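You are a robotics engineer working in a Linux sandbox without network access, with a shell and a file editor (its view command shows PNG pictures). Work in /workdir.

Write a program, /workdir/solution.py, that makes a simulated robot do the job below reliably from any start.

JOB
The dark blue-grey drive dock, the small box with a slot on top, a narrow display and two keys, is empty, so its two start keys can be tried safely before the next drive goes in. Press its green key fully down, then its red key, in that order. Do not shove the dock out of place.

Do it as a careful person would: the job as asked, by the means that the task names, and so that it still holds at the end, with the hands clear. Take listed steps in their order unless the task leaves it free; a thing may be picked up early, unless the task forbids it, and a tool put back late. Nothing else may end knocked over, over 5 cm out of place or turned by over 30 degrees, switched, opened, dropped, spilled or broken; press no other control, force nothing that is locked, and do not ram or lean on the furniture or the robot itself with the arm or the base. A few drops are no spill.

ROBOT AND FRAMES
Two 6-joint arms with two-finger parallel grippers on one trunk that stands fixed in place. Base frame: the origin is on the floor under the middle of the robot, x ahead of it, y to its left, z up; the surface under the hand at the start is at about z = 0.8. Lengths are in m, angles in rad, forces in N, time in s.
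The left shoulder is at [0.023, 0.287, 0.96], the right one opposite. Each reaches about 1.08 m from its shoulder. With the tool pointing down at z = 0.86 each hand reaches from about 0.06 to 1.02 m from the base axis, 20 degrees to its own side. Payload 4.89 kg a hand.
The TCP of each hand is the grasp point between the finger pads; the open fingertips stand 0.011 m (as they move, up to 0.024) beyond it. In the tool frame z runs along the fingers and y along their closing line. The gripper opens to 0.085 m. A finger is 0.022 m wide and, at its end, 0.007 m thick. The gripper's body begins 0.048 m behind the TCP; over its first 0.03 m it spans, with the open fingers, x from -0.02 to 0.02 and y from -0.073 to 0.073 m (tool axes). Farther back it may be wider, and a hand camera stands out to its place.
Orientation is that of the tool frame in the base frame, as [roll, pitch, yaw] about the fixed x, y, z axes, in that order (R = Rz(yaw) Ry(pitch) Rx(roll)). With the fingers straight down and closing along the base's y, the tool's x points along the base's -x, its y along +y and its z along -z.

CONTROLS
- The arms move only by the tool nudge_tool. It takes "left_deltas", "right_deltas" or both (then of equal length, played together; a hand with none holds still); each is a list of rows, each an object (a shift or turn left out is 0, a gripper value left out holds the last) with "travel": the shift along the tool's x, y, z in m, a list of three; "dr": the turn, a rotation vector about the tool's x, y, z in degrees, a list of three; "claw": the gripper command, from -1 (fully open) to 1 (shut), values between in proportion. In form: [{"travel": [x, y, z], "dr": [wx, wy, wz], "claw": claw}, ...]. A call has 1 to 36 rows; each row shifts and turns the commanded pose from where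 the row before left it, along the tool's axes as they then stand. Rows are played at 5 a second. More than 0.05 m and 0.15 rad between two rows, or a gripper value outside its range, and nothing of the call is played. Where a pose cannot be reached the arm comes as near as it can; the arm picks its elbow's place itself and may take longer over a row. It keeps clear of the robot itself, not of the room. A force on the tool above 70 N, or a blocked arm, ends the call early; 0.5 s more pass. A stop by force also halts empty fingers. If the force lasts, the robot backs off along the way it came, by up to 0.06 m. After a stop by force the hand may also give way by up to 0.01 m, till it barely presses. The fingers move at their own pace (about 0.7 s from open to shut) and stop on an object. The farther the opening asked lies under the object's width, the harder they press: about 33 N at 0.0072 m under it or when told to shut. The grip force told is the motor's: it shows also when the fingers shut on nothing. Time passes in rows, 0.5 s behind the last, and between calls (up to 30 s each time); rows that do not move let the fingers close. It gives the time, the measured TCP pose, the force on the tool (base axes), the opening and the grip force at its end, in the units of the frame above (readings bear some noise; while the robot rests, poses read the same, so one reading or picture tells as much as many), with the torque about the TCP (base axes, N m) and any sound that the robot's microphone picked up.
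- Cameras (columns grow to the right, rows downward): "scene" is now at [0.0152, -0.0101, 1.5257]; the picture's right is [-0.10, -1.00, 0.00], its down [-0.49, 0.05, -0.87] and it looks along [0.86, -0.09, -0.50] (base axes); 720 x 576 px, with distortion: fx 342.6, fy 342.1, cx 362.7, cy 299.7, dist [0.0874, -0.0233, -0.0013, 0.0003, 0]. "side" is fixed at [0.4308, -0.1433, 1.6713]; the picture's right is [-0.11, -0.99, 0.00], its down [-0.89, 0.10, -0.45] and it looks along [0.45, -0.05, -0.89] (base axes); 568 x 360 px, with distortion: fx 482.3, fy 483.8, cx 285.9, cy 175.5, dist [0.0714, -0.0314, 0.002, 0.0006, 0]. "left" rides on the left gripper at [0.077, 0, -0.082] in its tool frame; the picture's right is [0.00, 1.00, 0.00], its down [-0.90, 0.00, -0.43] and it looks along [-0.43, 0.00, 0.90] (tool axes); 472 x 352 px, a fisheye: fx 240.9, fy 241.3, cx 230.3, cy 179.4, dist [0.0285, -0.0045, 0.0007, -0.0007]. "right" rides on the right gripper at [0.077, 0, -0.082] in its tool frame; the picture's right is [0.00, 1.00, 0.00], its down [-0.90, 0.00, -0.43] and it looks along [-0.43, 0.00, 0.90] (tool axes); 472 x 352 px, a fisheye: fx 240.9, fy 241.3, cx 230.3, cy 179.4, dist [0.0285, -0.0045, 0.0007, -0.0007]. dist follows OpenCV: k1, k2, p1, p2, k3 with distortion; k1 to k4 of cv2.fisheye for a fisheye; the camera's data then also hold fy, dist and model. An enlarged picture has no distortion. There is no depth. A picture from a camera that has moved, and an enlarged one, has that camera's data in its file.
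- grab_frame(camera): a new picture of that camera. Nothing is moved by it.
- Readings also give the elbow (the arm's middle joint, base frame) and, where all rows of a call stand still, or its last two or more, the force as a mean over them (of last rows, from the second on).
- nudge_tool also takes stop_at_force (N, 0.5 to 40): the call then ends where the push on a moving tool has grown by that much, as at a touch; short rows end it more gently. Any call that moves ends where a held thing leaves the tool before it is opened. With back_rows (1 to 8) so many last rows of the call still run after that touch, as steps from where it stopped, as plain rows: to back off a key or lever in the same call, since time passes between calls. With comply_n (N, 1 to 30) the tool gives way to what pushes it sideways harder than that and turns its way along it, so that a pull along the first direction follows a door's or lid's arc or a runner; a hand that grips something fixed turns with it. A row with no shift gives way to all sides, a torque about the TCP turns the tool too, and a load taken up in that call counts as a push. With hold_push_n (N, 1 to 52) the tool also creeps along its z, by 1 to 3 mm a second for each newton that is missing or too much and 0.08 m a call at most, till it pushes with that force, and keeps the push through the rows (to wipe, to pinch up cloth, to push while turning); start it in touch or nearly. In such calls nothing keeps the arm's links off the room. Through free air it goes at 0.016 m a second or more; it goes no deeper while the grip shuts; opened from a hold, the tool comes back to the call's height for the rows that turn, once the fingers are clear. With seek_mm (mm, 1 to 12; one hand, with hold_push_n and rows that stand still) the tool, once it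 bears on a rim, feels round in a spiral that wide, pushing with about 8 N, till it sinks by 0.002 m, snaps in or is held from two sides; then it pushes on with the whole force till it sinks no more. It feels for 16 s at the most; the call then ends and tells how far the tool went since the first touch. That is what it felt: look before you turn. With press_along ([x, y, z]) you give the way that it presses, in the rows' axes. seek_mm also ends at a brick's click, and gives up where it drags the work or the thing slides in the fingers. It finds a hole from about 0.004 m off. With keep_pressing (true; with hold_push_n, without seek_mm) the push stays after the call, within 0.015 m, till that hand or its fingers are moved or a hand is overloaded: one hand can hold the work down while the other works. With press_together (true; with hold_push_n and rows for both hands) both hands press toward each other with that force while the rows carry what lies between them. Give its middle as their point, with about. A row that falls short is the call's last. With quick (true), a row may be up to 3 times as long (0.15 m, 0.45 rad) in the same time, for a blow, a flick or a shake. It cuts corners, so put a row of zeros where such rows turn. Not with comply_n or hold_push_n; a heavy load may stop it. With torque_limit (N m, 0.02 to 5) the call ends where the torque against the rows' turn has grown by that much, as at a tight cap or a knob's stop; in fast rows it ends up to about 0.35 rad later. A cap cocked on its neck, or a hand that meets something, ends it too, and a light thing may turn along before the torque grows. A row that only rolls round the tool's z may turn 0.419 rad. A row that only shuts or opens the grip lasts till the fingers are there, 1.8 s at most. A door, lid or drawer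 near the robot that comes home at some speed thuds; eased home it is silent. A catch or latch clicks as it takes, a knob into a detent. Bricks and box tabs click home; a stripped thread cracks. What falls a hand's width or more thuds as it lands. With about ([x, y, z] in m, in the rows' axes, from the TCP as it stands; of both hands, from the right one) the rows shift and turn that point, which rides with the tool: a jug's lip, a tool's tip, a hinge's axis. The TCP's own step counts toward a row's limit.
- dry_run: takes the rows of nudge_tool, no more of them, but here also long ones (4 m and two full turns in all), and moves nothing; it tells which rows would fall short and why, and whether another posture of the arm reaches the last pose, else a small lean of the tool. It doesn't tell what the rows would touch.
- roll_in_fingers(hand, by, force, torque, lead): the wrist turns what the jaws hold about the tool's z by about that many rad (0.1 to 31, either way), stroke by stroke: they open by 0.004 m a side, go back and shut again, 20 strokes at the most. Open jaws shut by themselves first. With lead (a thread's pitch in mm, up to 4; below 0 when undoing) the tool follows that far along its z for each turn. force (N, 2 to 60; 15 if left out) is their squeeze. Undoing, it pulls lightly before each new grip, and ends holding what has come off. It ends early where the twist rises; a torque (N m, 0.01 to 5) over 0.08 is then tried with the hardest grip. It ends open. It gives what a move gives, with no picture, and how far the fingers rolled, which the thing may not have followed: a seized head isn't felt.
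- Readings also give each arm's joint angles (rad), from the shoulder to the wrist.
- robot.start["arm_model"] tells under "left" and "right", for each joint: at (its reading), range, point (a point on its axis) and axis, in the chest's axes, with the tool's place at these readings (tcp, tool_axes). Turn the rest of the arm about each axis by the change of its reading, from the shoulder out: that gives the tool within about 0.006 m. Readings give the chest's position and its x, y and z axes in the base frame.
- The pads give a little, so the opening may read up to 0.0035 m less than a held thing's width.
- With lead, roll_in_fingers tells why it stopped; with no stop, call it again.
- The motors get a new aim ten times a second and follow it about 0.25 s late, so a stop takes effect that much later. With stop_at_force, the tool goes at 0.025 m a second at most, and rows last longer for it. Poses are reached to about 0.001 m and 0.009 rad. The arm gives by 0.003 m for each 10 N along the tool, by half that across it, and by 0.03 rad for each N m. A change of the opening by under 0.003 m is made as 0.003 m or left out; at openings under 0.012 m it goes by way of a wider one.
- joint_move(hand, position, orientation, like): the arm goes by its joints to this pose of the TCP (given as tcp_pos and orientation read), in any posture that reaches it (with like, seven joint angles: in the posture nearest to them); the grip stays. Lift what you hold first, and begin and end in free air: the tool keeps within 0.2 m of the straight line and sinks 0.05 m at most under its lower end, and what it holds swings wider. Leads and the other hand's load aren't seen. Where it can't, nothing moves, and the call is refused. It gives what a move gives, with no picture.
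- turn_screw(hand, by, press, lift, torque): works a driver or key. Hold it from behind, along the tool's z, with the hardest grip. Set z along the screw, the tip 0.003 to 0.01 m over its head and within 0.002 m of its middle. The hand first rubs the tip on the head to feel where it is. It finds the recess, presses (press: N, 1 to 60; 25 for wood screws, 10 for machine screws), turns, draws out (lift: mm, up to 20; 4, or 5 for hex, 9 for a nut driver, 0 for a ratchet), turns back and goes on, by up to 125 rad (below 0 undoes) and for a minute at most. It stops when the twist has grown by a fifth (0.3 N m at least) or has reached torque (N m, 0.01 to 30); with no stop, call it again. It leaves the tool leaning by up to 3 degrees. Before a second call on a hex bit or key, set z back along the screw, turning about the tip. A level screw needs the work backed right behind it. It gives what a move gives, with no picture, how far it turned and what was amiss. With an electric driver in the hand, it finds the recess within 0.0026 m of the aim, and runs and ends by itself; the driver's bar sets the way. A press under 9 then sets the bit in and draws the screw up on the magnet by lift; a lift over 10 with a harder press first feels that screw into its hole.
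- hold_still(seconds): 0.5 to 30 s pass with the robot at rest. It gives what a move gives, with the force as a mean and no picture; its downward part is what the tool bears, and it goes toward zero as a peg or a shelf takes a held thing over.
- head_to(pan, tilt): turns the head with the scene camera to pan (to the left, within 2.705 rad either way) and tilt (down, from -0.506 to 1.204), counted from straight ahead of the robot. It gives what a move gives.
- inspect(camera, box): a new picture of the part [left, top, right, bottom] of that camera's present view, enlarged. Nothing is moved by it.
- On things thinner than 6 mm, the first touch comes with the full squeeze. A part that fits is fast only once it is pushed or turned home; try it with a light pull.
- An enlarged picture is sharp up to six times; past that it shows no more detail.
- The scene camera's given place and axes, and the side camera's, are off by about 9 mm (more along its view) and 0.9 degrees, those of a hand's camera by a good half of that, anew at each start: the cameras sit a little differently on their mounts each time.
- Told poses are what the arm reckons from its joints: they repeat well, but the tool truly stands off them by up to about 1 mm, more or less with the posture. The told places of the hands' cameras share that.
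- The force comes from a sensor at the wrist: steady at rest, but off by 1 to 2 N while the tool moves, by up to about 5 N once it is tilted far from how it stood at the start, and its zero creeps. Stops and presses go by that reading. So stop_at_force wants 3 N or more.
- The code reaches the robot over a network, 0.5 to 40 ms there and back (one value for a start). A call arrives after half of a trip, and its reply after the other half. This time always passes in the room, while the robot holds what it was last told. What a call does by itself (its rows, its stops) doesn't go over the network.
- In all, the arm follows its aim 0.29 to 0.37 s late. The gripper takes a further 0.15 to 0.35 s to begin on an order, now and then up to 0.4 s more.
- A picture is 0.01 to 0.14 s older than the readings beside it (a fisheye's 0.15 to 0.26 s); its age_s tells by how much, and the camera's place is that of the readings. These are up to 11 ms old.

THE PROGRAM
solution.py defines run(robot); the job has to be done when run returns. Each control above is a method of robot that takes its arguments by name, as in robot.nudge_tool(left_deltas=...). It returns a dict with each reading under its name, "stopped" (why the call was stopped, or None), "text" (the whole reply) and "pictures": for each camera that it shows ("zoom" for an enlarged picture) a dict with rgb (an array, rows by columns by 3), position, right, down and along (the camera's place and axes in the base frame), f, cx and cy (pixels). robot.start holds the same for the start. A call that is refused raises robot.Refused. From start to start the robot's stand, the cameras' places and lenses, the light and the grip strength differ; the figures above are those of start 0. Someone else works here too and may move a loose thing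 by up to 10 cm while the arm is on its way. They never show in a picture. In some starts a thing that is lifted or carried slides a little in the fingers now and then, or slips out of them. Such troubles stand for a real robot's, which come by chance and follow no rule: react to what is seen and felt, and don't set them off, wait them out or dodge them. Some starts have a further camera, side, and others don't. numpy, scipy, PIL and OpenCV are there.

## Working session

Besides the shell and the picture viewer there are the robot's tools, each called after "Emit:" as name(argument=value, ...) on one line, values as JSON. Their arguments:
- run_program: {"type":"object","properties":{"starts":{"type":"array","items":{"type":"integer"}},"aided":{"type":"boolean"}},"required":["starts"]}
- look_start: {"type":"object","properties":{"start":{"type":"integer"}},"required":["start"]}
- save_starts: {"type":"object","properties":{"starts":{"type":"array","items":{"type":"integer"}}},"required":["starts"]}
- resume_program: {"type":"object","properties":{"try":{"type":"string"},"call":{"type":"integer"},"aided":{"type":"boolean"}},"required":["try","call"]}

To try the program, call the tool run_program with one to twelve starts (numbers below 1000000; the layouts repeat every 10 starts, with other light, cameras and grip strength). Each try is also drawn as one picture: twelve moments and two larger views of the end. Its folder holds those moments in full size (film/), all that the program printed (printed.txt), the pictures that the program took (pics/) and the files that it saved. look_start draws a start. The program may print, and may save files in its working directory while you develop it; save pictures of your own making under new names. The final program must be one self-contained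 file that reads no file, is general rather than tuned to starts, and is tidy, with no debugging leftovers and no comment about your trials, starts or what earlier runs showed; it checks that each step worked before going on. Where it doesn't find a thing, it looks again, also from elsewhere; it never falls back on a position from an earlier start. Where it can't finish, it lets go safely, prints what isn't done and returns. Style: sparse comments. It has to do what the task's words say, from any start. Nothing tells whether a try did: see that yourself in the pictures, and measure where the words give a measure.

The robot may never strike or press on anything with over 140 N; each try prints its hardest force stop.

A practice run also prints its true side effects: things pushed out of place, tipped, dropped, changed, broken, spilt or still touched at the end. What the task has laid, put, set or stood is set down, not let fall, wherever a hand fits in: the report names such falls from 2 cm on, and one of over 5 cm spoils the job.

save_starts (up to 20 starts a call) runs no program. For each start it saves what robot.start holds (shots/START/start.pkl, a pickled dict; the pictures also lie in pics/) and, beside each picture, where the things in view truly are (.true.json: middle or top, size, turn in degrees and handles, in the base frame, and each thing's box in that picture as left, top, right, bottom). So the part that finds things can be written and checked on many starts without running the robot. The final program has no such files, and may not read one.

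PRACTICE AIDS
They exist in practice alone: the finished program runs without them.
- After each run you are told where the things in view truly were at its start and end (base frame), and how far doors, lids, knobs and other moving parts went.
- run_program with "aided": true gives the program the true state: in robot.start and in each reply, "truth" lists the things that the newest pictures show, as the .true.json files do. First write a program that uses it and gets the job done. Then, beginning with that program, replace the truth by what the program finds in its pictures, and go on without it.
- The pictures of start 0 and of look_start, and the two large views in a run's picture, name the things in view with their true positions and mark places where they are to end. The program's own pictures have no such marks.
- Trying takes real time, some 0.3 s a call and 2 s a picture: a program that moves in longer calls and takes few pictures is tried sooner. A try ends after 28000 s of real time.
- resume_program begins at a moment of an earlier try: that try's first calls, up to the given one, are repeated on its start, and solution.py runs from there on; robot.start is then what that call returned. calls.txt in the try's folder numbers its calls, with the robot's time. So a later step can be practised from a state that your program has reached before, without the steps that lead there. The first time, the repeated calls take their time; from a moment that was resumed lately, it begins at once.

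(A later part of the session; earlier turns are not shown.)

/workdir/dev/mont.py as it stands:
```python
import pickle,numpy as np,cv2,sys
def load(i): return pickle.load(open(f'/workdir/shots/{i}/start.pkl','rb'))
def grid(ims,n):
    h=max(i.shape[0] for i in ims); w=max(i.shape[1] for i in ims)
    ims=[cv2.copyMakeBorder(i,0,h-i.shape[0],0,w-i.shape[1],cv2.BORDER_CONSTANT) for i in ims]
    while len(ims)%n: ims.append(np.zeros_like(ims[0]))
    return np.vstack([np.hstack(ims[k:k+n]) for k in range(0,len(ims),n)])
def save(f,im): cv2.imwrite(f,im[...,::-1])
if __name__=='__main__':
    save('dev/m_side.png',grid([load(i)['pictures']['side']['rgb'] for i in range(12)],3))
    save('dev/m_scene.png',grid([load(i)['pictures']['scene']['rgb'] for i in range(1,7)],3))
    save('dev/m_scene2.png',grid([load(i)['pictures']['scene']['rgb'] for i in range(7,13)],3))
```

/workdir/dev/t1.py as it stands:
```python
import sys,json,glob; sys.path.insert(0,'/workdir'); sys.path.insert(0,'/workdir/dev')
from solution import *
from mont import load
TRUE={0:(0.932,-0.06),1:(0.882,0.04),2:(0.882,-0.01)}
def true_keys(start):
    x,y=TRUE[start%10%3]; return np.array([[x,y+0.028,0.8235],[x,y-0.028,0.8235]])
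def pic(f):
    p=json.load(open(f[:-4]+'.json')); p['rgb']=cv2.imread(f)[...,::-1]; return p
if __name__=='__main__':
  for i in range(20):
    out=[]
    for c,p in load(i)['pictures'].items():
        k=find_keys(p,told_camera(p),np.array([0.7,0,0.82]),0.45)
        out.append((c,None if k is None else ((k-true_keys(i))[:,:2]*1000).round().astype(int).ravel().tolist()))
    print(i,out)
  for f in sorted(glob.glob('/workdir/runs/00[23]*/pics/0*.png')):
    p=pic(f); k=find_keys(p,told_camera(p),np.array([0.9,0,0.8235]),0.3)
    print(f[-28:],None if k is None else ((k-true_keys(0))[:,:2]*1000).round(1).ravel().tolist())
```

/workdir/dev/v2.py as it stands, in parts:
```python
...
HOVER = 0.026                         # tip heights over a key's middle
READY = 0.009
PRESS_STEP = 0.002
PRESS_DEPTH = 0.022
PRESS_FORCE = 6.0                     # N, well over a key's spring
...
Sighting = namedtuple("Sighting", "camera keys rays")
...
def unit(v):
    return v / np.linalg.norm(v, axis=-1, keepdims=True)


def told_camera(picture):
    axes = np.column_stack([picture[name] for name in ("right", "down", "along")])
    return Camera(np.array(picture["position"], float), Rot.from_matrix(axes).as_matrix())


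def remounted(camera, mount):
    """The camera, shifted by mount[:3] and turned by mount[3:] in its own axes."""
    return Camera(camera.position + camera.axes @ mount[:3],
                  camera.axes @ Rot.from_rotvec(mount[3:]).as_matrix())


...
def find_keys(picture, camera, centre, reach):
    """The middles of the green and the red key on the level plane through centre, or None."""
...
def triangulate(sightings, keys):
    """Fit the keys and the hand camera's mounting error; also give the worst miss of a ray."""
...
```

Emit:
run_program(starts=[1,2,3,4,5,6,7], aided=true)

```text
start 1: the program ran to its end; ended at 65 s after 52 calls; force stops 0; side effects: none; picture: runs/006_start1/film.png
truly, at the start (base frame, m): test key middle [0.882, 0.068, 0.823], slid to -0.0 (shut 0.0, open 0.002); erase key middle [0.882, 0.012, 0.823], slid to -0.0 (shut 0.0, open 0.002); 480 GB drive middle [0.615, 0.26, 0.805], turned -86.0 degrees; 8 GB memory module middle [0.61, 0.37, 0.803], turned -96.0 degrees; antistatic pad middle [0.65, 0.26, 0.801], turned -90.0 degrees; used 120 GB drive middle [0.625, 0.145, 0.805], turned -4.0 degrees; dust brush middle [0.585, -0.225, 0.808], turned -86.0 degrees; laptop battery pack middle [0.718, 0.28, 0.811], turned -88.0 degrees; nylon spudger middle [0.557, -0.231, 0.802], turned -89.0 degrees; microfibre cloth middle [0.598, -0.028, 0.803], its own corners [[0.521, 0.048, 0.803], [0.524, -0.1, 0.803], [0.672, -0.1, 0.803], [0.669, 0.047, 0.803]], 100% lying open; old laptop middle [0.781, -0.371, 0.823], turned -85.0 degrees; far left top drawer middle [0.419, 0.217, 0.635], slid to 0.0 (shut 0.0, open 0.36); kitchen scale tare button middle [0.799, 0.165, 0.819], slid to -0.0 (shut 0.0, open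 0.002); coin cell middle [0.799, -0.115, 0.802], turned -40.0 degrees; bottom cover middle [0.794, -0.419, 0.843], turned -165.0 degrees; old laptop lid middle [0.78, -0.371, 0.804], turned to -0.0 degrees (shut 0.0, open 130.0)
truly, at the end (base frame, m): test key middle [0.882, 0.068, 0.823], slid to -0.0 (shut 0.0, open 0.002); erase key middle [0.882, 0.012, 0.823], slid to -0.0 (shut 0.0, open 0.002); 480 GB drive middle [0.615, 0.26, 0.805], turned -86.0 degrees; 8 GB memory module middle [0.61, 0.37, 0.803], turned -96.0 degrees; dust brush middle [0.585, -0.225, 0.808], turned -86.0 degrees; nylon spudger middle [0.557, -0.231, 0.802], turned -89.0 degrees; antistatic pad middle [0.65, 0.26, 0.801], turned -90.0 degrees; used 120 GB drive middle [0.625, 0.145, 0.805], turned -4.0 degrees; laptop battery pack middle [0.718, 0.28, 0.811], turned -88.0 degrees; microfibre cloth middle [0.598, -0.028, 0.803], its own corners [[0.521, 0.048, 0.803], [0.524, -0.1, 0.803], [0.672, -0.1, 0.803], [0.669, 0.047, 0.803]], 100% lying open; old laptop middle [0.781, -0.371, 0.823], turned -85.0 degrees; far left top drawer middle [0.419, 0.217, 0.635], slid to 0.0 (shut 0.0, open 0.36); coin cell middle [0.799, -0.115, 0.802], turned -40.0 degrees; bottom cover middle [0.794, -0.419, 0.843], turned -165.0 degrees; old laptop lid middle [0.78, -0.371, 0.804], turned to -0.0 degrees (shut 0.0, open 130.0); coin cell middle [0.805, -0.085, 0.802], turned -90.0 degrees
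truly, parts that move: test key slides from 0 (shut) to 2 (open) mm: -0 at the start, -0 to 2 on the way, -0 at the end; erase key slides from 0 (shut) to 2 (open) mm: -0 at the start, -0 to 2 on the way, -0 at the end; far left top drawer slides from 0 (shut) to 360 (open) mm: 0 at the start, 0 to 0 on the way, 0 at the end; kitchen scale tare button slides from 0 (shut) to 2 (open) mm: -0 at the start, -0 to -0 on the way, -0 at the end; old laptop lid turns from 0 (shut) to 130 (open) degrees: -0 at the start, -0 to -0 on the way, -0 at the end; tester key slides from 0 (shut) to 2 (open) mm: -0 at the start, -0 to -0 on the way, -0 at the end; rim contact slides from 0 (shut) to 8 (open) mm: -0 at the start, -0 to -0 on the way, -0 at the end; bottom right small parts cabinet drawer slides from 0 (shut) to 125 (open) mm: 0 at the start, 0 to 0 on the way, 0 at the end
CASE ('shift', [0, -0.1, 0])
survey right [[0.881, 0.0673, 0.8227], [0.8814, 0.0109, 0.8227]]
The green key clicked and went down to its stop.
The red key clicked and went down to its stop.
Done: green, then red, with the dock in its place.

start 2: the program ran to its end; ended at 67 s after 53 calls; force stops 0; side effects: none; picture: runs/006_start2/film.png
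truly, at the start (base frame, m): test key middle [0.882, 0.018, 0.823], slid to -0.0 (shut 0.0, open 0.002); erase key middle [0.882, -0.038, 0.823], slid to -0.0 (shut 0.0, open 0.002); dust brush middle [0.585, -0.275, 0.808], turned -86.0 degrees; nylon spudger middle [0.557, -0.281, 0.802], turned -89.0 degrees; microfibre cloth middle [0.598, -0.078, 0.803], its own corners [[0.521, -0.002, 0.803], [0.524, -0.15, 0.803], [0.672, -0.15, 0.803], [0.669, -0.003, 0.803]], 100% lying open; 480 GB drive middle [0.615, 0.21, 0.805], turned -86.0 degrees; 8 GB memory module middle [0.61, 0.32, 0.803], turned -96.0 degrees; antistatic pad middle [0.65, 0.21, 0.801], turned -90.0 degrees; used 120 GB drive middle [0.625, 0.095, 0.805], turned -4.0 degrees; laptop battery pack middle [0.718, 0.23, 0.811], turned -88.0 degrees; coin cell middle [0.799, -0.165, 0.802], turned -40.0 degrees; steel parts dish middle [0.755, -0.05, 0.815], turned -90.0 degrees; old laptop middle [0.781, -0.421, 0.823], turned -85.0 degrees; coin cell middle [0.805, -0.135, 0.802], turned -90.0 degrees; old laptop lid middle [0.78, -0.421, 0.804], turned to -0.0 degrees (shut 0.0, open 130.0); tester key middle [0.846, -0.15, 0.817], slid to -0.0 (shut 0.0, open 0.002)
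truly, at the end (base frame, m): test key middle [0.882, 0.018, 0.823], slid to -0.0 (shut 0.0, open 0.002); erase key middle [0.882, -0.038, 0.823], slid to -0.0 (shut 0.0, open 0.002); dust brush middle [0.585, -0.275, 0.808], turned -86.0 degrees; nylon spudger middle [0.557, -0.281, 0.802], turned -89.0 degrees; microfibre cloth middle [0.598, -0.078, 0.803], its own corners [[0.521, -0.002, 0.803], [0.524, -0.15, 0.803], [0.672, -0.15, 0.803], [0.669, -0.003, 0.803]], 100% lying open; 8 GB memory module middle [0.61, 0.32, 0.803], turned -96.0 degrees; 480 GB drive middle [0.615, 0.21, 0.805], turned -86.0 degrees; coin cell middle [0.799, -0.165, 0.802], turned -40.0 degrees; steel parts dish middle [0.755, -0.05, 0.815], turned -90.0 degrees; old laptop middle [0.781, -0.421, 0.823], turned -85.0 degrees; coin cell middle [0.805, -0.135, 0.802], turned -90.0 degrees; antistatic pad middle [0.65, 0.21, 0.801], turned -90.0 degrees; old laptop lid middle [0.78, -0.421, 0.804], turned to -0.0 degrees (shut 0.0, open 130.0); tester key middle [0.846, -0.15, 0.817], slid to -0.0 (shut 0.0, open 0.002); bottom cover middle [0.794, -0.469, 0.843], turned -165.0 degrees; rim contact middle [0.858, -0.15, 0.817], slid to -0.0 (shut 0.0, open 0.008)
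truly, parts that move: test key slides from 0 (shut) to 2 (open) mm: -0 at the start, -0 to 2 on the way, -0 at the end; erase key slides from 0 (shut) to 2 (open) mm: -0 at the start, -0 to 2 on the way, -0 at the end; old laptop lid turns from 0 (shut) to 130 (open) degrees: -0 at the start, -0 to -0 on the way, -0 at the end; tester key slides from 0 (shut) to 2 (open) mm: -0 at the start, -0 to -0 on the way, -0 at the end; rim contact slides from 0 (shut) to 8 (open) mm: -0 at the start, -0 to -0 on the way, -0 at the end; kitchen scale tare button slides from 0 (shut) to 2 (open) mm: -0 at the start, -0 to -0 on the way, -0 at the end; bottom right small parts cabinet drawer slides from 0 (shut) to 125 (open) mm: 0 at the start, 0 to 0 on the way, 0 at the end
CASE ('shift', [-0.1, 0, 0])
survey right [[0.8814, 0.0173, 0.8243], [0.8816, -0.0392, 0.8243]]
The green key clicked and went down to its stop.
The red key clicked and went down to its stop.
Done: green, then red, with the dock in its place.

start 3: the program ran to its end; ended at 73 s after 58 calls; force stops 0; side effects: none; picture: runs/006_start3/film.png
truly, at the start (base frame, m): test key middle [0.932, -0.032, 0.823], slid to -0.0 (shut 0.0, open 0.002); erase key middle [0.932, -0.088, 0.823], slid to -0.0 (shut 0.0, open 0.002); 480 GB drive middle [0.665, 0.16, 0.805], turned -86.0 degrees; antistatic pad middle [0.7, 0.16, 0.801], turned -90.0 degrees; used 120 GB drive middle [0.675, 0.045, 0.805], turned -4.0 degrees; 8 GB memory module middle [0.66, 0.27, 0.803], turned -96.0 degrees; laptop battery pack middle [0.768, 0.18, 0.811], turned -88.0 degrees; nylon spudger middle [0.607, -0.331, 0.802], turned -89.0 degrees; dust brush middle [0.635, -0.325, 0.808], turned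 -86.0 degrees; microfibre cloth middle [0.648, -0.128, 0.803], its own corners [[0.571, -0.052, 0.803], [0.574, -0.2, 0.803], [0.722, -0.2, 0.803], [0.719, -0.053, 0.803]], 100% lying open; kitchen scale tare button middle [0.849, 0.065, 0.819], slid to -0.0 (shut 0.0, open 0.002); far left top drawer middle [0.469, 0.117, 0.635], slid to 0.0 (shut 0.0, open 0.36); steel parts dish middle [0.805, -0.1, 0.815], turned -90.0 degrees; opening pick middle [0.937, 0.096, 1.172], turned -90.0 degrees; kitchen scale middle [0.935, 0.12, 0.809], turned -90.0 degrees; coin cell middle [0.849, -0.215, 0.802], turned -40.0 degrees
truly, at the end (base frame, m): test key middle [0.932, -0.032, 0.823], slid to -0.0 (shut 0.0, open 0.002); erase key middle [0.932, -0.088, 0.823], slid to -0.0 (shut 0.0, open 0.002); 480 GB drive middle [0.665, 0.16, 0.805], turned -86.0 degrees; antistatic pad middle [0.7, 0.16, 0.801], turned -90.0 degrees; used 120 GB drive middle [0.675, 0.045, 0.805], turned -4.0 degrees; 8 GB memory module middle [0.66, 0.27, 0.803], turned -96.0 degrees; laptop battery pack middle [0.768, 0.18, 0.811], turned -88.0 degrees; nylon spudger middle [0.607, -0.331, 0.802], turned -89.0 degrees; dust brush middle [0.635, -0.325, 0.808], turned -86.0 degrees; microfibre cloth middle [0.648, -0.128, 0.803], its own corners [[0.571, -0.052, 0.803], [0.574, -0.2, 0.803], [0.722, -0.2, 0.803], [0.719, -0.053, 0.803]], 100% lying open; kitchen scale tare button middle [0.849, 0.065, 0.819], slid to -0.0 (shut 0.0, open 0.002); far left top drawer middle [0.469, 0.117, 0.635], slid to 0.0 (shut 0.0, open 0.36); steel parts dish middle [0.805, -0.1, 0.815], turned -90.0 degrees; opening pick middle [0.937, 0.096, 1.172], turned -90.0 degrees; coin cell middle [0.937, 0.193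, 1.173], turned 10.0 degrees; flux remover bottle trigger middle [0.948, 0.298, 1.025], turned to -0.0 degrees (shut 0.0, open 20.0)
truly, parts that move: test key slides from 0 (shut) to 2 (open) mm: -0 at the start, -0 to 2 on the way, -0 at the end; erase key slides from 0 (shut) to 2 (open) mm: -0 at the start, -0 to 2 on the way, -0 at the end; kitchen scale tare button slides from 0 (shut) to 2 (open) mm: -0 at the start, -0 to -0 on the way, -0 at the end; far left top drawer slides from 0 (shut) to 360 (open) mm: 0 at the start, 0 to 0 on the way, 0 at the end; left top drawer slides from 0 (shut) to 360 (open) mm: 0 at the start, 0 to 0 on the way, 0 at the end; tester key slides from 0 (shut) to 2 (open) mm: -0 at the start, -0 to -0 on the way, -0 at the end; rim contact slides from 0 (shut) to 8 (open) mm: -0 at the start, -0 to -0 on the way, -0 at the end; flux remover bottle trigger turns from 0 (shut) to 20 (open) degrees: -0 at the start, -0 to -0 on the way, -0 at the end
re)', 'left hand would fall short': 'row 1 (row 1: joint 3 at its end (1 is at the shoulder); short by 0.43 m and 0.0 rad; no clear posture reaches the last pose from here)', 'truth': [{'name': 'test key', 'centre': [0.932, -0.032, 0.823], 'handles': [[0.932, -0.032, 0.825]], 'moves': 'slides', 'axis': [0.0, 0.0, -1.0], 'now': -0.0, 'shut_open': [0.0, 0.002]}, {'name': 'erase key', 'centre': [0.932, -0.088, 0.823], 'handles': [[0.932, -0.088, 0.825]], 'moves': 'slides', 'axis': [0.0, 0.0, -1.0], 'now': -0.0, 'shut_open': [0.0, 0.002]}, {'name': '480 GB drive', 'centre': [0.665, 0.16, 0.805], 'size': [0.1, 0.07, 0.007], 'yaw': -86.0, 'tilt': 0, 'foot_top_z': [0.802, 0.809]}, {'name': '8 GB memory module', 'centre': [0.66, 0.27, 0.803], 'size': [0.068, 0.03, 0.002], 'yaw': -96.0, 'tilt':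 0, 'foot_top_z': [0.802, 0.804]}, {'name': 'nylon spudger', 'centre': [0.607, -0.331, 0.802], 'size': [0.151, 0.007, 0.005], 'yaw': -89.0, 'tilt': 0, 'foot_top_z': [0.8, 0.805]}, {'name': 'antistatic pad', 'centre': [0.7, 0.16, 0.801], 'size': [0.34, 0.2, 0.002], 'yaw': -90.0, 'tilt': 0, 'foot_top_z': [0.8, 0.802]}, {'name': 'dust brush', 'centre': [0.635, -0.325, 0.808], 'size': [0.155, 0.03, 0.016], 'yaw': -86.0, 'tilt': 0, 'foot_top_z': [0.8, 0.816], 'handles': [[0.632, -0.279, 0.808]]}, {'name': 'used 120 GB drive', 'centre': [0.675, 0.045, 0.805], 'size': [0.1, 0.07, 0.007], 'yaw': -4.0, 'tilt': 0, 'foot_top_z': [0.802, 0.809]}, {'name': 'laptop battery pack', 'centre': [0.768, 0.18, 0.811], 'size': [0.226, 0.035, 0.018], 'yaw': -88.0, 'tilt': 0, 'foot_top_z': [0.802, 0.82]}, {'name': 'far left top drawer', 'centre': [0.469, 0.117, 0.635], 'handles': [[0.293, 0.117, 0.759]], 'moves': 'slides', 'axis': [-1.0, 0.0, 0.0], 'now': 0.0, 'shut_open': [0.0, 0.36]}, {'name': 'microfibre cloth', 'centre': [0.648, -0.128, 0.803], 'corners': [[0.722, -0.2, 0.803], [0.719, -0.053, 0.803], [0.571, -0.052, 0.803], [0.574, -0.2, 0.803]], 'top_z': 0.805, 'own_corners': [[0.571, -0.052, 0.803], [0.574, -0.2, 0.803], [0.722, -0.2, 0.803], [0.719, -0.053, 0.803]], 'lies_open': 1.0}, {'name': 'left top drawer', 'centre': [0.469, -0.349, 0.635], 'handles': [[0.292, -0.349, 0.759]], 'moves': 'slides', 'axis': [-1.0, 0.0, 0.0], 'now': 0.0, 'shut_open': [0.0, 0.36]}], 'pictures': {}}
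survey left [[0.9321, -0.0317, 0.8227], [0.9325, -0.0878, 0.8227]]
The green key clicked and went down to its stop.
The red key clicked and went down to its stop.
Done: green, then red, with the dock in its place.

start 4: the program ran to its end; ended at 72 s after 58 calls; force stops 0; side effects: none; picture: runs/006_start4/film.png
truly, at the start (base frame, m): test key middle [0.882, 0.068, 0.823], slid to -0.0 (shut 0.0, open 0.002); erase key middle [0.882, 0.012, 0.823], slid to -0.0 (shut 0.0, open 0.002); dust brush middle [0.585, -0.225, 0.808], turned -86.0 degrees; nylon spudger middle [0.557, -0.231, 0.802], turned -89.0 degrees; 480 GB drive middle [0.615, 0.26, 0.805], turned -86.0 degrees; used 120 GB drive middle [0.625, 0.145, 0.805], turned -4.0 degrees; antistatic pad middle [0.65, 0.26, 0.801], turned -90.0 degrees; coin cell middle [0.799, -0.115, 0.802], turned -40.0 degrees; 8 GB memory module middle [0.61, 0.37, 0.803], turned -96.0 degrees; microfibre cloth middle [0.598, -0.028, 0.803], its own corners [[0.521, 0.048, 0.803], [0.524, -0.1, 0.803], [0.672, -0.1, 0.803], [0.669, 0.047, 0.803]], 100% lying open; old laptop middle [0.781, -0.371, 0.823], turned -85.0 degrees; coin cell middle [0.805, -0.085, 0.802], turned -90.0 degrees; laptop battery pack middle [0.718, 0.28, 0.811], turned -88.0 degrees; tester key middle [0.846, -0.1, 0.817], slid to -0.0 (shut 0.0, open 0.002); old laptop lid middle [0.78, -0.371, 0.804], turned to -0.0 degrees (shut 0.0, open 130.0); steel parts dish middle [0.755, 0.0, 0.815], turned -90.0 degrees
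truly, at the end (base frame, m): test key middle [0.882, 0.068, 0.823], slid to -0.0 (shut 0.0, open 0.002); erase key middle [0.882, 0.012, 0.823], slid to -0.0 (shut 0.0, open 0.002); dust brush middle [0.585, -0.225, 0.808], turned -86.0 degrees; nylon spudger middle [0.557, -0.231, 0.802], turned -89.0 degrees; coin cell middle [0.799, -0.115, 0.802], turned -40.0 degrees; microfibre cloth middle [0.598, -0.028, 0.803], its own corners [[0.521, 0.048, 0.803], [0.524, -0.1, 0.803], [0.672, -0.1, 0.803], [0.669, 0.047, 0.803]], 100% lying open; old laptop middle [0.781, -0.371, 0.823], turned -85.0 degrees; coin cell middle [0.805, -0.085, 0.802], turned -90.0 degrees; 480 GB drive middle [0.615, 0.26, 0.805], turned -86.0 degrees; tester key middle [0.846, -0.1, 0.817], slid to -0.0 (shut 0.0, open 0.002); old laptop lid middle [0.78, -0.371, 0.804], turned to -0.0 degrees (shut 0.0, open 130.0); steel parts dish middle [0.755, 0.0, 0.815], turned -90.0 degrees; rim contact middle [0.858, -0.1, 0.817], slid to -0.0 (shut 0.0, open 0.008); bottom cover middle [0.794, -0.419, 0.843], turned -165.0 degrees; 8 GB memory module middle [0.61, 0.37, 0.803], turned -96.0 degrees; antistatic pad middle [0.65, 0.26, 0.801], turned -90.0 degrees
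truly, parts that move: test key slides from 0 (shut) to 2 (open) mm: -0 at the start, -0 to 2 on the way, -0 at the end; erase key slides from 0 (shut) to 2 (open) mm: -0 at the start, -0 to 2 on the way, -0 at the end; tester key slides from 0 (shut) to 2 (open) mm: -0 at the start, -0 to -0 on the way, -0 at the end; old laptop lid turns from 0 (shut) to 130 (open) degrees: -0 at the start, -0 to -0 on the way, -0 at the end; rim contact slides from 0 (shut) to 8 (open) mm: -0 at the start, -0 to -0 on the way, -0 at the end; kitchen scale tare button slides from 0 (shut) to 2 (open) mm: -0 at the start, -0 to -0 on the way, -0 at the end; bottom right small parts cabinet drawer slides from 0 (shut) to 125 (open) mm: 0 at the start, 0 to 0 on the way, 0 at the end
ylon spudger', 'centre': [0.557, -0.231, 0.802], 'size': [0.151, 0.007, 0.005], 'yaw': -89.0, 'tilt': 0, 'foot_top_z': [0.8, 0.805]}, {'name': 'dust brush', 'centre': [0.585, -0.225, 0.808], 'size': [0.155, 0.03, 0.016], 'yaw': -86.0, 'tilt': 0, 'foot_top_z': [0.8, 0.816], 'handles': [[0.582, -0.179, 0.808]]}, {'name': '480 GB drive', 'centre': [0.615, 0.26, 0.805], 'size': [0.1, 0.07, 0.007], 'yaw': -86.0, 'tilt': 0, 'foot_top_z': [0.802, 0.809]}, {'name': 'microfibre cloth', 'centre': [0.598, -0.028, 0.803], 'corners': [[0.672, -0.1, 0.803], [0.669, 0.047, 0.803], [0.521, 0.048, 0.803], [0.524, -0.1, 0.803]], 'top_z': 0.805, 'own_corners': [[0.521, 0.048, 0.803], [0.524, -0.1, 0.803], [0.672, -0.1, 0.803], [0.669, 0.047, 0.803]], 'lies_open': 1.0}, {'name': '8 GB memory module', 'centre': [0.61, 0.37, 0.803], 'size': [0.068, 0.03, 0.002], 'yaw': -96.0, 'tilt': 0, 'foot_top_z': [0.802, 0.804]}, {'name': 'antistatic pad', 'centre': [0.65, 0.26, 0.801], 'size': [0.34, 0.2, 0.002], 'yaw': -90.0, 'tilt': 0, 'foot_top_z':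 [0.8, 0.802]}, {'name': 'old laptop', 'centre': [0.781, -0.371, 0.823], 'size': [0.376, 0.275, 0.03], 'yaw': -85.0, 'tilt': 0, 'foot_top_z': [0.808, 0.838]}, {'name': 'used 120 GB drive', 'centre': [0.625, 0.145, 0.805], 'size': [0.1, 0.07, 0.007], 'yaw': -4.0, 'tilt': 0, 'foot_top_z': [0.802, 0.809]}, {'name': 'old laptop lid', 'centre': [0.78, -0.371, 0.804], 'handles': [[0.642, -0.383, 0.804]], 'moves': 'turns', 'axis': [0.09, -1.0, 0.0], 'pivot': [0.913, -0.359, 0.808], 'now': -0.0, 'shut_open': [0.0, 130.0]}, {'name': 'bottom cover', 'centre': [0.794, -0.419, 0.843], 'size': [0.344, 0.24, 0.01], 'yaw': -165.0, 'tilt': 180, 'foot_top_z': [0.837, 0.849]}, {'name': 'coin cell', 'centre': [0.799, -0.115, 0.802], 'size': [0.02, 0.02, 0.003], 'yaw': -40.0, 'tilt': 0, 'foot_top_z': [0.8, 0.803]}, {'name': 'laptop battery pack', 'centre': [0.718, 0.28, 0.811], 'size': [0.226, 0.035, 0.018], 'yaw': -88.0, 'tilt': 0, 'foot_top_z': [0.802, 0.82]}, {'name': 'coin cell', 'centre': [0.805, -0.085, 0.802], 'size': [0.02, 0.02, 0.003], 'yaw': -90.0, 'tilt': 0, 'foot_top_z': [0.8, 0.803]}, {'name': 'steel parts dish', 'centre': [0.755, 0.0, 0.815], 'size': [0.11, 0.107, 0.03], 'yaw': -90.0, 'tilt': 0, 'foot_top_z': [0.8, 0.83]}], 'pictures': {}}
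survey right [[0.8819, 0.0675, 0.8211], [0.882, 0.0111, 0.8211]]
The green key clicked and went down to its stop.
The red key clicked and went down to its stop.
Done: green, then red, with the dock in its place.

start 5: the program ran to its end; ended at 86 s after 71 calls; force stops 0; side effects: none; picture: runs/006_start5/film.png
truly, at the start (base frame, m): test key middle [0.882, 0.018, 0.823], slid to -0.0 (shut 0.0, open 0.002); erase key middle [0.882, -0.038, 0.823], slid to -0.0 (shut 0.0, open 0.002); dust brush middle [0.585, -0.275, 0.808], turned -86.0 degrees; 480 GB drive middle [0.615, 0.21, 0.805], turned -86.0 degrees; nylon spudger middle [0.557, -0.28, 0.802], turned -89.0 degrees; old laptop middle [0.781, -0.421, 0.823], turned -85.0 degrees; bottom cover middle [0.794, -0.469, 0.843], turned -165.0 degrees; antistatic pad middle [0.65, 0.21, 0.801], turned -90.0 degrees; 8 GB memory module middle [0.61, 0.32, 0.803], turned -96.0 degrees; used 120 GB drive middle [0.625, 0.095, 0.805], turned -4.0 degrees; old laptop lid middle [0.78, -0.421, 0.804], turned to -0.0 degrees (shut 0.0, open 130.0); laptop battery pack middle [0.718, 0.23, 0.811], turned -88.0 degrees; opening pick middle [0.887, 0.147, 1.172], turned -90.0 degrees; coin cell middle [0.799, -0.165, 0.802], turned -40.0 degrees; spare rubber foot middle [0.877, 0.055, 1.173], turned -90.0 degrees; microfibre cloth middle [0.598, -0.077, 0.803], its own corners [[0.521, -0.002, 0.803], [0.524, -0.15, 0.803], [0.672, -0.15, 0.803], [0.669, -0.002, 0.803]], 100% lying open
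truly, at the end (base frame, m): test key middle [0.882, 0.018, 0.823], slid to -0.0 (shut 0.0, open 0.002); erase key middle [0.882, -0.038, 0.823], slid to -0.0 (shut 0.0, open 0.002); dust brush middle [0.585, -0.275, 0.808], turned -86.0 degrees; nylon spudger middle [0.557, -0.28, 0.802], turned -89.0 degrees; old laptop middle [0.781, -0.421, 0.823], turned -85.0 degrees; bottom cover middle [0.794, -0.469, 0.843], turned -165.0 degrees; old laptop lid middle [0.78, -0.421, 0.804], turned to -0.0 degrees (shut 0.0, open 130.0); 480 GB drive middle [0.615, 0.21, 0.805], turned -86.0 degrees; 8 GB memory module middle [0.61, 0.32, 0.803], turned -96.0 degrees; antistatic pad middle [0.65, 0.21, 0.801], turned -90.0 degrees; coin cell middle [0.799, -0.165, 0.802], turned -40.0 degrees; used 120 GB drive middle [0.625, 0.095, 0.805], turned -4.0 degrees; microfibre cloth middle [0.598, -0.077, 0.803], its own corners [[0.521, -0.002, 0.803], [0.524, -0.15, 0.803], [0.672, -0.15, 0.803], [0.669, -0.002, 0.803]], 100% lying open; coin cell middle [0.805, -0.135, 0.802], turned -90.0 degrees; tester key middle [0.846, -0.15, 0.817], slid to -0.0 (shut 0.0, open 0.002); rim contact middle [0.858, -0.15, 0.817], slid to -0.0 (shut 0.0, open 0.008)
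truly, parts that move: test key slides from 0 (shut) to 2 (open) mm: -0 at the start, -0 to 2 on the way, -0 at the end; erase key slides from 0 (shut) to 2 (open) mm: -0 at the start, -0 to 2 on the way, -0 at the end; old laptop lid turns from 0 (shut) to 130 (open) degrees: -0 at the start, -0 to -0 on the way, -0 at the end; tester key slides from 0 (shut) to 2 (open) mm: -0 at the start, -0 to -0 on the way, -0 at the end; kitchen scale tare button slides from 0 (shut) to 2 (open) mm: -0 at the start, -0 to -0 on the way, -0 at the end; rim contact slides from 0 (shut) to 8 (open) mm: -0 at the start, -0 to -0 on the way, -0 at the end; bottom right small parts cabinet drawer slides from 0 (shut) to 125 (open) mm: 0 at the start, 0 to 0 on the way, 0 at the end
CASE ('blind',)
search picture 1 [ 0.862 -0.014  0.82 ]
search picture 2 None
search picture 3 None
search picture 4 None
search picture 5 None
search picture 6 None
search picture 7 [ 0.892 -0.009  0.82 ]
search picture 8 None
search picture 9 [ 0.888 -0.012  0.82 ]
search picture 10 [ 0.862 -0.014  0.82 ]
survey right [[0.882, 0.0174, 0.8239], [0.8822, -0.0388, 0.8239]]
The green key clicked and went down to its stop.
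The red key clicked and went down to its stop.
Done: green, then red, with the dock in its place.

start 6: the program ran to its end; ended at 153 s after 126 calls; force stops 0; side effects: none; picture: runs/006_start6/film.png
truly, at the start (base frame, m): test key middle [0.932, -0.032, 0.823], slid to -0.0 (shut 0.0, open 0.002); erase key middle [0.932, -0.088, 0.823], slid to -0.0 (shut 0.0, open 0.002); dust brush middle [0.635, -0.325, 0.808], turned -86.0 degrees; nylon spudger middle [0.607, -0.331, 0.802], turned -89.0 degrees; 480 GB drive middle [0.665, 0.16, 0.805], turned -86.0 degrees; 8 GB memory module middle [0.66, 0.27, 0.803], turned -96.0 degrees; old laptop middle [0.831, -0.471, 0.823], turned -85.0 degrees; antistatic pad middle [0.7, 0.16, 0.801], turned -90.0 degrees; bottom cover middle [0.844, -0.519, 0.843], turned -165.0 degrees; old laptop lid middle [0.83, -0.471, 0.804], turned to -0.0 degrees (shut 0.0, open 130.0); used 120 GB drive middle [0.675, 0.045, 0.805], turned -4.0 degrees; laptop battery pack middle [0.768, 0.18, 0.811], turned -88.0 degrees; coin cell middle [0.849, -0.215, 0.802], turned -40.0 degrees; microfibre cloth middle [0.648, -0.128, 0.803], its own corners [[0.571, -0.052, 0.803], [0.574, -0.2, 0.803], [0.722, -0.2, 0.803], [0.719, -0.053, 0.803]], 100% lying open; coin cell middle [0.855, -0.185, 0.802], turned -90.0 degrees; tester key middle [0.896, -0.2, 0.817], slid to -0.0 (shut 0.0, open 0.002)
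truly, at the end (base frame, m): test key middle [0.932, -0.032, 0.823], slid to -0.0 (shut 0.0, open 0.002); erase key middle [0.932, -0.088, 0.823], slid to -0.0 (shut 0.0, open 0.002); nylon spudger middle [0.607, -0.331, 0.802], turned -89.0 degrees; dust brush middle [0.635, -0.325, 0.808], turned -86.0 degrees; 480 GB drive middle [0.665, 0.16, 0.805], turned -86.0 degrees; 8 GB memory module middle [0.66, 0.27, 0.803], turned -96.0 degrees; antistatic pad middle [0.7, 0.16, 0.801], turned -90.0 degrees; used 120 GB drive middle [0.675, 0.045, 0.805], turned -4.0 degrees; laptop battery pack middle [0.768, 0.18, 0.811], turned -88.0 degrees; old laptop middle [0.831, -0.471, 0.823], turned -85.0 degrees; microfibre cloth middle [0.648, -0.128, 0.803], its own corners [[0.571, -0.052, 0.803], [0.574, -0.2, 0.803], [0.722, -0.2, 0.803], [0.719, -0.053, 0.803]], 100% lying open; bottom cover middle [0.844, -0.519, 0.843], turned -165.0 degrees; old laptop lid middle [0.83, -0.471, 0.804], turned to -0.0 degrees (shut 0.0, open 130.0); far left top drawer middle [0.469, 0.117, 0.635], slid to 0.0 (shut 0.0, open 0.36); kitchen scale tare button middle [0.849, 0.065, 0.819], slid to -0.0 (shut 0.0, open 0.002); coin cell middle [0.849, -0.215, 0.802], turned -40.0 degrees
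truly, parts that move: test key slides from 0 (shut) to 2 (open) mm: -0 at the start, -0 to 2 on the way, -0 at the end; erase key slides from 0 (shut) to 2 (open) mm: -0 at the start, -0 to 2 on the way, -0 at the end; old laptop lid turns from 0 (shut) to 130 (open) degrees: -0 at the start, -0 to -0 on the way, -0 at the end; tester key slides from 0 (shut) to 2 (open) mm: -0 at the start, -0 to -0 on the way, -0 at the end; rim contact slides from 0 (shut) to 8 (open) mm: -0 at the start, -0 to -0 on the way, -0 at the end; kitchen scale tare button slides from 0 (shut) to 2 (open) mm: -0 at the start, -0 to -0 on the way, -0 at the end; bottom right small parts cabinet drawer slides from 0 (shut) to 125 (open) mm: 0 at the start, 0 to 0 on the way, 0 at the end; left top drawer slides from 0 (shut) to 360 (open) mm: 0 at the start, 0 to 0 on the way, 0 at the end
CASE ('miss',)
survey right [[0.9313, -0.0326, 0.8228], [0.9315, -0.0889, 0.8228]]
Attempt 1: the green key did not click.
survey right [[0.9314, -0.0323, 0.8236], [0.9317, -0.0885, 0.8236]]
The green key clicked and went down to its stop.
Attempt 2: the red key did not click.
survey left [[0.9315, -0.0332, 0.8233], [0.9318, -0.0895, 0.8233]]
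The red key clicked and went down to its stop.
Done: green, then red, with the dock in its place.

start 7: the program ran to its end; ended at 96 s after 80 calls; force stops 0; side effects: none; picture: runs/006_start7/film.png
truly, at the start (base frame, m): test key middle [0.882, 0.068, 0.823], slid to -0.0 (shut 0.0, open 0.002); erase key middle [0.882, 0.012, 0.823], slid to -0.0 (shut 0.0, open 0.002); dust brush middle [0.585, -0.225, 0.808], turned -86.0 degrees; nylon spudger middle [0.557, -0.231, 0.802], turned -89.0 degrees; 480 GB drive middle [0.615, 0.26, 0.805], turned -86.0 degrees; 8 GB memory module middle [0.61, 0.37, 0.803], turned -96.0 degrees; antistatic pad middle [0.65, 0.26, 0.801], turned -90.0 degrees; used 120 GB drive middle [0.625, 0.145, 0.805], turned -4.0 degrees; microfibre cloth middle [0.598, -0.028, 0.803], its own corners [[0.521, 0.048, 0.803], [0.524, -0.1, 0.803], [0.672, -0.1, 0.803], [0.669, 0.047, 0.803]], 100% lying open; old laptop middle [0.781, -0.371, 0.823], turned -85.0 degrees; laptop battery pack middle [0.718, 0.28, 0.811], turned -88.0 degrees; old laptop lid middle [0.78, -0.371, 0.804], turned to -0.0 degrees (shut 0.0, open 130.0); coin cell middle [0.799, -0.115, 0.802], turned -40.0 degrees; bottom cover middle [0.794, -0.419, 0.843], turned -165.0 degrees; coin cell middle [0.805, -0.085, 0.802], turned -90.0 degrees; tester key middle [0.846, -0.1, 0.817], slid to -0.0 (shut 0.0, open 0.002)
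truly, at the end (base frame, m): test key middle [0.882, 0.068, 0.823], slid to -0.0 (shut 0.0, open 0.002); erase key middle [0.882, 0.012, 0.823], slid to -0.0 (shut 0.0, open 0.002); nylon spudger middle [0.557, -0.231, 0.802], turned -89.0 degrees; dust brush middle [0.585, -0.225, 0.808], turned -86.0 degrees; 480 GB drive middle [0.615, 0.26, 0.805], turned -86.0 degrees; 8 GB memory module middle [0.61, 0.37, 0.803], turned -96.0 degrees; antistatic pad middle [0.65, 0.26, 0.801], turned -90.0 degrees; used 120 GB drive middle [0.625, 0.145, 0.805], turned -4.0 degrees; laptop battery pack middle [0.718, 0.28, 0.811], turned -88.0 degrees; microfibre cloth middle [0.598, -0.028, 0.803], its own corners [[0.521, 0.048, 0.803], [0.524, -0.1, 0.803], [0.672, -0.1, 0.803], [0.669, 0.047, 0.803]], 100% lying open; old laptop middle [0.781, -0.371, 0.823], turned -85.0 degrees; old laptop lid middle [0.78, -0.371, 0.804], turned to -0.0 degrees (shut 0.0, open 130.0); bottom cover middle [0.794, -0.419, 0.843], turned -165.0 degrees; kitchen scale tare button middle [0.799, 0.165, 0.819], slid to -0.0 (shut 0.0, open 0.002); left top drawer middle [0.419, -0.249, 0.635], slid to 0.0 (shut 0.0, open 0.36); far left top drawer middle [0.419, 0.217, 0.635], slid to 0.0 (shut 0.0, open 0.36)
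truly, parts that move: test key slides from 0 (shut) to 2 (open) mm: -0 at the start, -0 to 2 on the way, -0 at the end; erase key slides from 0 (shut) to 2 (open) mm: -0 at the start, -0 to 2 on the way, -0 at the end; old laptop lid turns from 0 (shut) to 130 (open) degrees: -0 at the start, -0 to -0 on the way, -0 at the end; tester key slides from 0 (shut) to 2 (open) mm: -0 at the start, -0 to -0 on the way, -0 at the end; kitchen scale tare button slides from 0 (shut) to 2 (open) mm: -0 at the start, -0 to -0 on the way, -0 at the end; left top drawer slides from 0 (shut) to 360 (open) mm: 0 at the start, 0 to 0 on the way, 0 at the end; far left top drawer slides from 0 (shut) to 360 (open) mm: 0 at the start, 0 to 0 on the way, 0 at the end; rim contact slides from 0 (shut) to 8 (open) mm: -0 at the start, -0 to -0 on the way, -0 at the end
CASE ('moved',)
survey left [[0.8814, 0.0679, 0.8223], [0.8814, 0.0118, 0.8223]]
Attempt 1: the keys are not seen at their measured place.
survey left [[0.8815, 0.0676, 0.8228], [0.8815, 0.0117, 0.8228]]
The green key clicked and went down to its stop.
The red key clicked and went down to its stop.
Done: green, then red, with the dock in its place.
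```

```bash
cd /workdir; cp dev/v2.py solution.py; sed -i 's/^READY = 0.009/READY = 0.012/; s/^PRESS_DEPTH = 0.022/PRESS_DEPTH = 0.026/' solution.py; cp solution.py dev/v3.py; cat > dev/t4.py <<'E'
import sys,glob; sys.path.insert(0,'/workdir/dev')
from t1 import *
for d in sorted(sum([glob.glob(f'/workdir/runs/{p}_start*') for p in sys.argv[1:]],[])):
    s=int(d.split('start')[-1]); T=true_keys(s); S=[]
    P=[pic(f) for f in sorted(glob.glob(d+'/pics/*.png')) if '/000_' not in f and 'zoom' not in f]
    for p in P[:-4]:
        c=told_camera(p); k=find_keys(p,c,T.mean(0),0.15)
        if k is not None: S.append(Sighting(c,k,unit((k-c.position)@c.axes)))
    k,m,miss=triangulate(S,S[0].keys)
    off=[np.linalg.norm(find_keys(p,remounted(told_camera(p),m),k.mean(0),0.15)-k,axis=1).max() for p in P[-4:]]
    print(s,len(P),'err',((k-T).mean(0)*1000).round(1),'miss %.2f'%(miss*1000),'hover',(np.array(off)*1000).round(1))
E
python3 dev/t4.py 005; sed -n '1,45p;150,400p' solution.py
```

```text
0 12 err [-0.7 -0.9  0.1] miss 0.29 hover [0.8 0.6 0.7 0.7]
21 12 err [ 0.1 -0.2  1.7] miss 0.43 hover [0.4 0.2 0.6 0.6]
22 12 err [ 0.   0.2 -0.8] miss 0.29 hover [0.6 0.3 0.7 0.2]
23 12 err [-1.3 -0.2 -3. ] miss 0.37 hover [0.1 0.4 0.6 0.5]
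"""Press the drive dock's green key fully down, then its red key."""
from collections import namedtuple

import cv2
import numpy as np
from scipy.optimize import least_squares
from scipy.spatial.transform import Rotation as Rot

UP = np.array([0.0, 0.0, 1.0])
KEYS = ("green", "red")
ATTEMPTS = 5
MOST_ROWS = 33                        # leaves room in a call for the rows that settle

BENCH = np.array([0.7, 0.0, 0.82])    # middle of the searched area, at a first guess of key height
BENCH_REACH = 0.6
KEY_GAP = (0.042, 0.072)              # m between the two keys
KEY_AREA = (70.0, 480.0)              # mm^2 of a key in a top view

TIP = np.array([0.011, 0.0, 0.024])   # tool frame: lowest edge of the shut, leaning fingers
PRESS_LEAN = 32.0                     # degrees; keeps the wrist out from under a shelf
HOVER = 0.026                         # tip heights over a key's middle
READY = 0.012
PRESS_STEP = 0.002
PRESS_DEPTH = 0.026
PRESS_FORCE = 6.0                     # N, well over a key's spring
GUARD_FORCE = 10.0

HEAD_VIEWS = ((0.0, 0.72), (-0.5, 0.72), (0.5, 0.72), (0.0, 1.1), (-0.7, 1.1), (0.7, 1.1))

# A hand view is (lean, swing, place of the keys' middle in the tool frame).
FAR_VIEWS = ((35.0, 0.0, (0.0, 0.0, 0.19)),
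             (42.0, 12.0, (0.03, -0.07, 0.18)),
             (42.0, -12.0, (0.03, 0.07, 0.18)))
NEAR_VIEWS = ((40.0, 24.0, (0.02, -0.035, 0.11)),
              (40.0, 24.0, (0.03, 0.035, 0.085)),
              (40.0, -24.0, (0.02, 0.035, 0.11)),
              (40.0, -24.0, (0.03, -0.035, 0.085)),
              (45.0, 0.0, (0.03, 0.0, 0.08)),
              (PRESS_LEAN, 0.0, (0.025, 0.0, 0.07)))

Camera = namedtuple("Camera", "position axes")
Sighting = namedtuple("Sighting", "camera keys rays")


class Trouble(Exception):
                best, best_score = np.array([green, red]), score
    if best is None:
        return None
    return centre + np.column_stack([best / 1000 - reach, np.zeros(2)])


def triangulate(sightings, keys):
    """Fit the keys and the hand camera's mounting error; also give the worst miss of a ray."""
    def unpack(p):
        return np.column_stack([p[:4].reshape(2, 2), [p[4], p[4]]]), p[5:]

    def misses(p):
        points, mount = unpack(p)
        cameras = [remounted(s.camera, mount) for s in sightings]
        return np.array([np.cross((points - c.position) @ c.axes, s.rays)
                         for c, s in zip(cameras, sightings)])

    def residuals(p):
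        return np.r_[misses(p).ravel() / 0.0004, p[5:8] / 0.005, p[8:] / 0.008]

    fit = least_squares(residuals, np.r_[keys[:, :2].ravel(), keys[0, 2], np.zeros(6)], x_scale=0.001)
    return (*unpack(fit.x), np.linalg.norm(misses(fit.x), axis=-1).max())


def heading(keys):
    """The yaw that points away from the robot, square to the row of keys."""
    dx, dy, _ = keys[0] - keys[1]
    return np.clip((np.degrees(np.arctan2(dy, dx)) % 180) - 90, -20, 20)


def leaning(lean, yaw):
    return Rot.from_euler("yz", [180 - lean, yaw], degrees=True)


class Arm:
    def __init__(self, robot, side):
        self.robot, self.side, self.state = robot, side, robot.start
        self.home = self.position, self.rotation

    def read(self, name):
        return np.array(self.state[f"{self.side}_{name}"], float)

    @property
    def position(self):
        return self.read("tcp_pos")

    @property
    def rotation(self):
        return Rot.from_euler("xyz", self.read("orientation"))

    @property
    def upward_force(self):
        return self.read("mean force" if f"{self.side}_mean force" in self.state else "contact_force")[2]

    def picture(self):
        return self.robot.grab_frame(camera=self.side)["pictures"][self.side]

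    def play(self, rows, **options):
        settle = [{"travel": [0.0, 0.0, 0.0]}] * 3
        self.state = self.robot.nudge_tool(**{f"{self.side}_deltas": rows + settle}, **options)
        if self.state["stopped"]:
            raise Trouble(f"the {self.side} arm was stopped: {self.state['stopped']}")

    def shift(self, way):
        count = int(np.linalg.norm(way) / 0.015) + 1
        self.play([{"travel": self.rotation.inv().apply(way / count).tolist()}] * count)

    def rows_to(self, position, rotation, claw=1):
        way, start = position - self.position, self.rotation
        turn = (start.inv() * rotation).as_rotvec()
        count = int(max(np.linalg.norm(way) / 0.025, np.linalg.norm(turn) / 0.08)) + 1
        turned = [start * Rot.from_rotvec(turn * i / count) for i in range(count)]
        return [{"travel": now.inv().apply(way / count).tolist(),
                 "dr": np.degrees(turn / count).tolist(), "claw": claw} for now in turned[:MOST_ROWS]]

    def reaches(self, position, rotation):
        reply = self.robot.dry_run(**{f"{self.side}_deltas": self.rows_to(position, rotation)})
        return "every row is in reach" in reply["text"]

    def go(self, position, rotation, claw=1, **options):
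        """Move the TCP straight to a pose and check that it got there."""
        for _ in range(3):
            self.play(self.rows_to(position, rotation, claw), **options)
            if (np.linalg.norm(position - self.position) < 0.0025
                    and (self.rotation.inv() * rotation).magnitude() < 0.03):
                return
        raise Trouble(f"the {self.side} hand does not reach {np.round(position, 3)}")

    def make_room(self):
        """Draw back toward the shoulder, through space that the arm already takes up."""
        shoulder = np.array(self.robot.start["arm_model"][self.side]["point"][0], float)
        way = (shoulder - self.home[0]) * [1, 1, 0]
        distance = np.clip(np.linalg.norm(way) - 0.38, 0, 0.12)
        self.go(self.home[0] + unit(way) * distance, self.home[1], claw=-1)


class Dock:
    """The dock's two keys, as one hand sees and presses them."""

    def __init__(self, arm, keys):
        self.arm, self.keys, self.mount = arm, keys, np.zeros(6)

    def view_pose(self, lean, swing, place):
        rotation = leaning(lean, heading(self.keys) + swing)
        return self.keys.mean(axis=0) - rotation.apply(place), rotation

    def look(self):
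        """The keys as the hand camera shows them now, or None."""
        for _ in range(2):
            picture = self.arm.picture()
            camera = remounted(told_camera(picture), self.mount)
            keys = find_keys(picture, camera, self.keys.mean(axis=0), 0.22)
            if keys is not None:
                return Sighting(camera, keys, unit((keys - camera.position) @ camera.axes))
        return None

    def look_from(self, view):
        pose = self.view_pose(*view)
        if not self.arm.reaches(*pose):
            return None
        self.arm.go(*pose)
        return self.look()

    def offset(self, sighting):
        return np.linalg.norm(sighting.keys - self.keys, axis=1).max()

    def survey(self):
        """Locate the keys from several sides, which also calibrates the hand camera."""
        first = next(filter(None, map(self.look_from, FAR_VIEWS)), None)
        if first is None:
            raise Trouble(f"the {self.arm.side} hand gets no view of the keys")
        self.keys = first.keys
        sightings, swings = [first], set()
        for view in NEAR_VIEWS:
            sighting = self.look_from(view)
            if sighting is None:
                continue
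            if self.offset(sighting) > 0.035:
                raise Trouble("the dock is no longer where it was seen")
            sightings.append(sighting)
            swings.add(view[1])
        if len(sightings) < 5 or len(swings) < 2:
            raise Trouble("too few views show the keys")
        keys, mount, miss = triangulate(sightings, self.keys)
        if miss > 0.0015:
            raise Trouble("the views of the keys do not agree")
        self.keys, self.mount = keys, mount

    def check_in_place(self):
        sighting = self.look()
        if sighting is None or self.offset(sighting) > 0.003:
            raise Trouble("the keys are not seen at their measured place")

    def tip_over(self, key, height):
        rotation = leaning(PRESS_LEAN, heading(self.keys))
        point = self.keys[KEYS.index(key)] + height * UP
        self.arm.go(point - rotation.apply(TIP), rotation, stop_at_force=GUARD_FORCE)

    def press(self, key):
        """Push straight down until the key has clicked and stands on its stop, then let go."""
        arm = self.arm
        if arm.read("grip_width") > 0.004:
            raise Trouble("the fingers are not shut")
        self.tip_over(key, HOVER)
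        self.check_in_place()
        depth, clicked, firm = 0.0, False, False
        try:
            self.tip_over(key, READY)
            free = arm.upward_force
            while not firm and depth < PRESS_DEPTH:
                depth += PRESS_STEP
                arm.shift(-PRESS_STEP * UP)
                clicked |= "click" in str(arm.state.get("heard"))
                firm = arm.upward_force - free > PRESS_FORCE
        finally:
            arm.shift((depth + HOVER - READY) * UP)
        if not (clicked and firm):
            raise Trouble(f"the {key} key did not " + ("reach its stop" if clicked else "click"))
        self.check_in_place()

    def leave(self):
        """Back away from the dock, then to where the hand began."""
        clear = self.view_pose(*FAR_VIEWS[0])
        if self.arm.position[2] < clear[0][2] - 0.02 and self.arm.reaches(*clear):
            self.arm.go(*clear)
        self.arm.go(*self.arm.home, claw=-1)


def search_pictures(robot):
    """Enlarged head pictures of the bench, part by part, then those of the other cameras."""
    height, width = robot.start["pictures"]["scene"]["rgb"].shape[:2]
    middle = [width // 3, height // 3, 2 * width // 3, 2 * height // 3]
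    for pan, tilt in HEAD_VIEWS:
        robot.head_to(pan=pan, tilt=tilt)
        yield robot.inspect(camera="scene", box=middle)["pictures"]["zoom"]
    for name in ("side", "left", "right"):
        if name in robot.start["pictures"]:
            yield robot.grab_frame(camera=name)["pictures"][name]


def search(robot, arms):
    """A rough place of the keys; the arms are drawn out of the view if they hide them."""
    for _ in range(2):
        for picture in search_pictures(robot):
            keys = find_keys(picture, told_camera(picture), BENCH, BENCH_REACH)
            if keys is not None:
                return keys
        for arm in arms:
            arm.make_room()
    raise Trouble("no camera finds the dock")


def run(robot):
    arms = [Arm(robot, "left"), Arm(robot, "right")]
    waiting = list(KEYS)
    for attempt in range(ATTEMPTS):
        dock = None
        try:
            keys = search(robot, arms)
            working, idle = arms if keys[:, 1].mean() > 0 else arms[::-1]
            if attempt in (2, 3):    # try the other hand, with its own camera and reach
                working, idle = idle, working
            idle.make_room()
            dock = Dock(working, keys)
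            dock.survey()
            while waiting:
                dock.press(waiting[0])
                print(f"The {waiting.pop(0)} key clicked and went down to its stop.")
        except (Trouble, robot.Refused) as trouble:
            print(f"Attempt {attempt + 1}: {trouble}.")
        try:
            if dock:
                dock.leave()
        except (Trouble, robot.Refused) as trouble:
            print(f"The hand is not back at its start: {trouble}.")
            break
        if not waiting:
            break
    if waiting:
        print("Not done: pressing the " + " and then the ".join(waiting) + " key.")
    else:
        print("Done: green, then red, with the dock in its place.")
```

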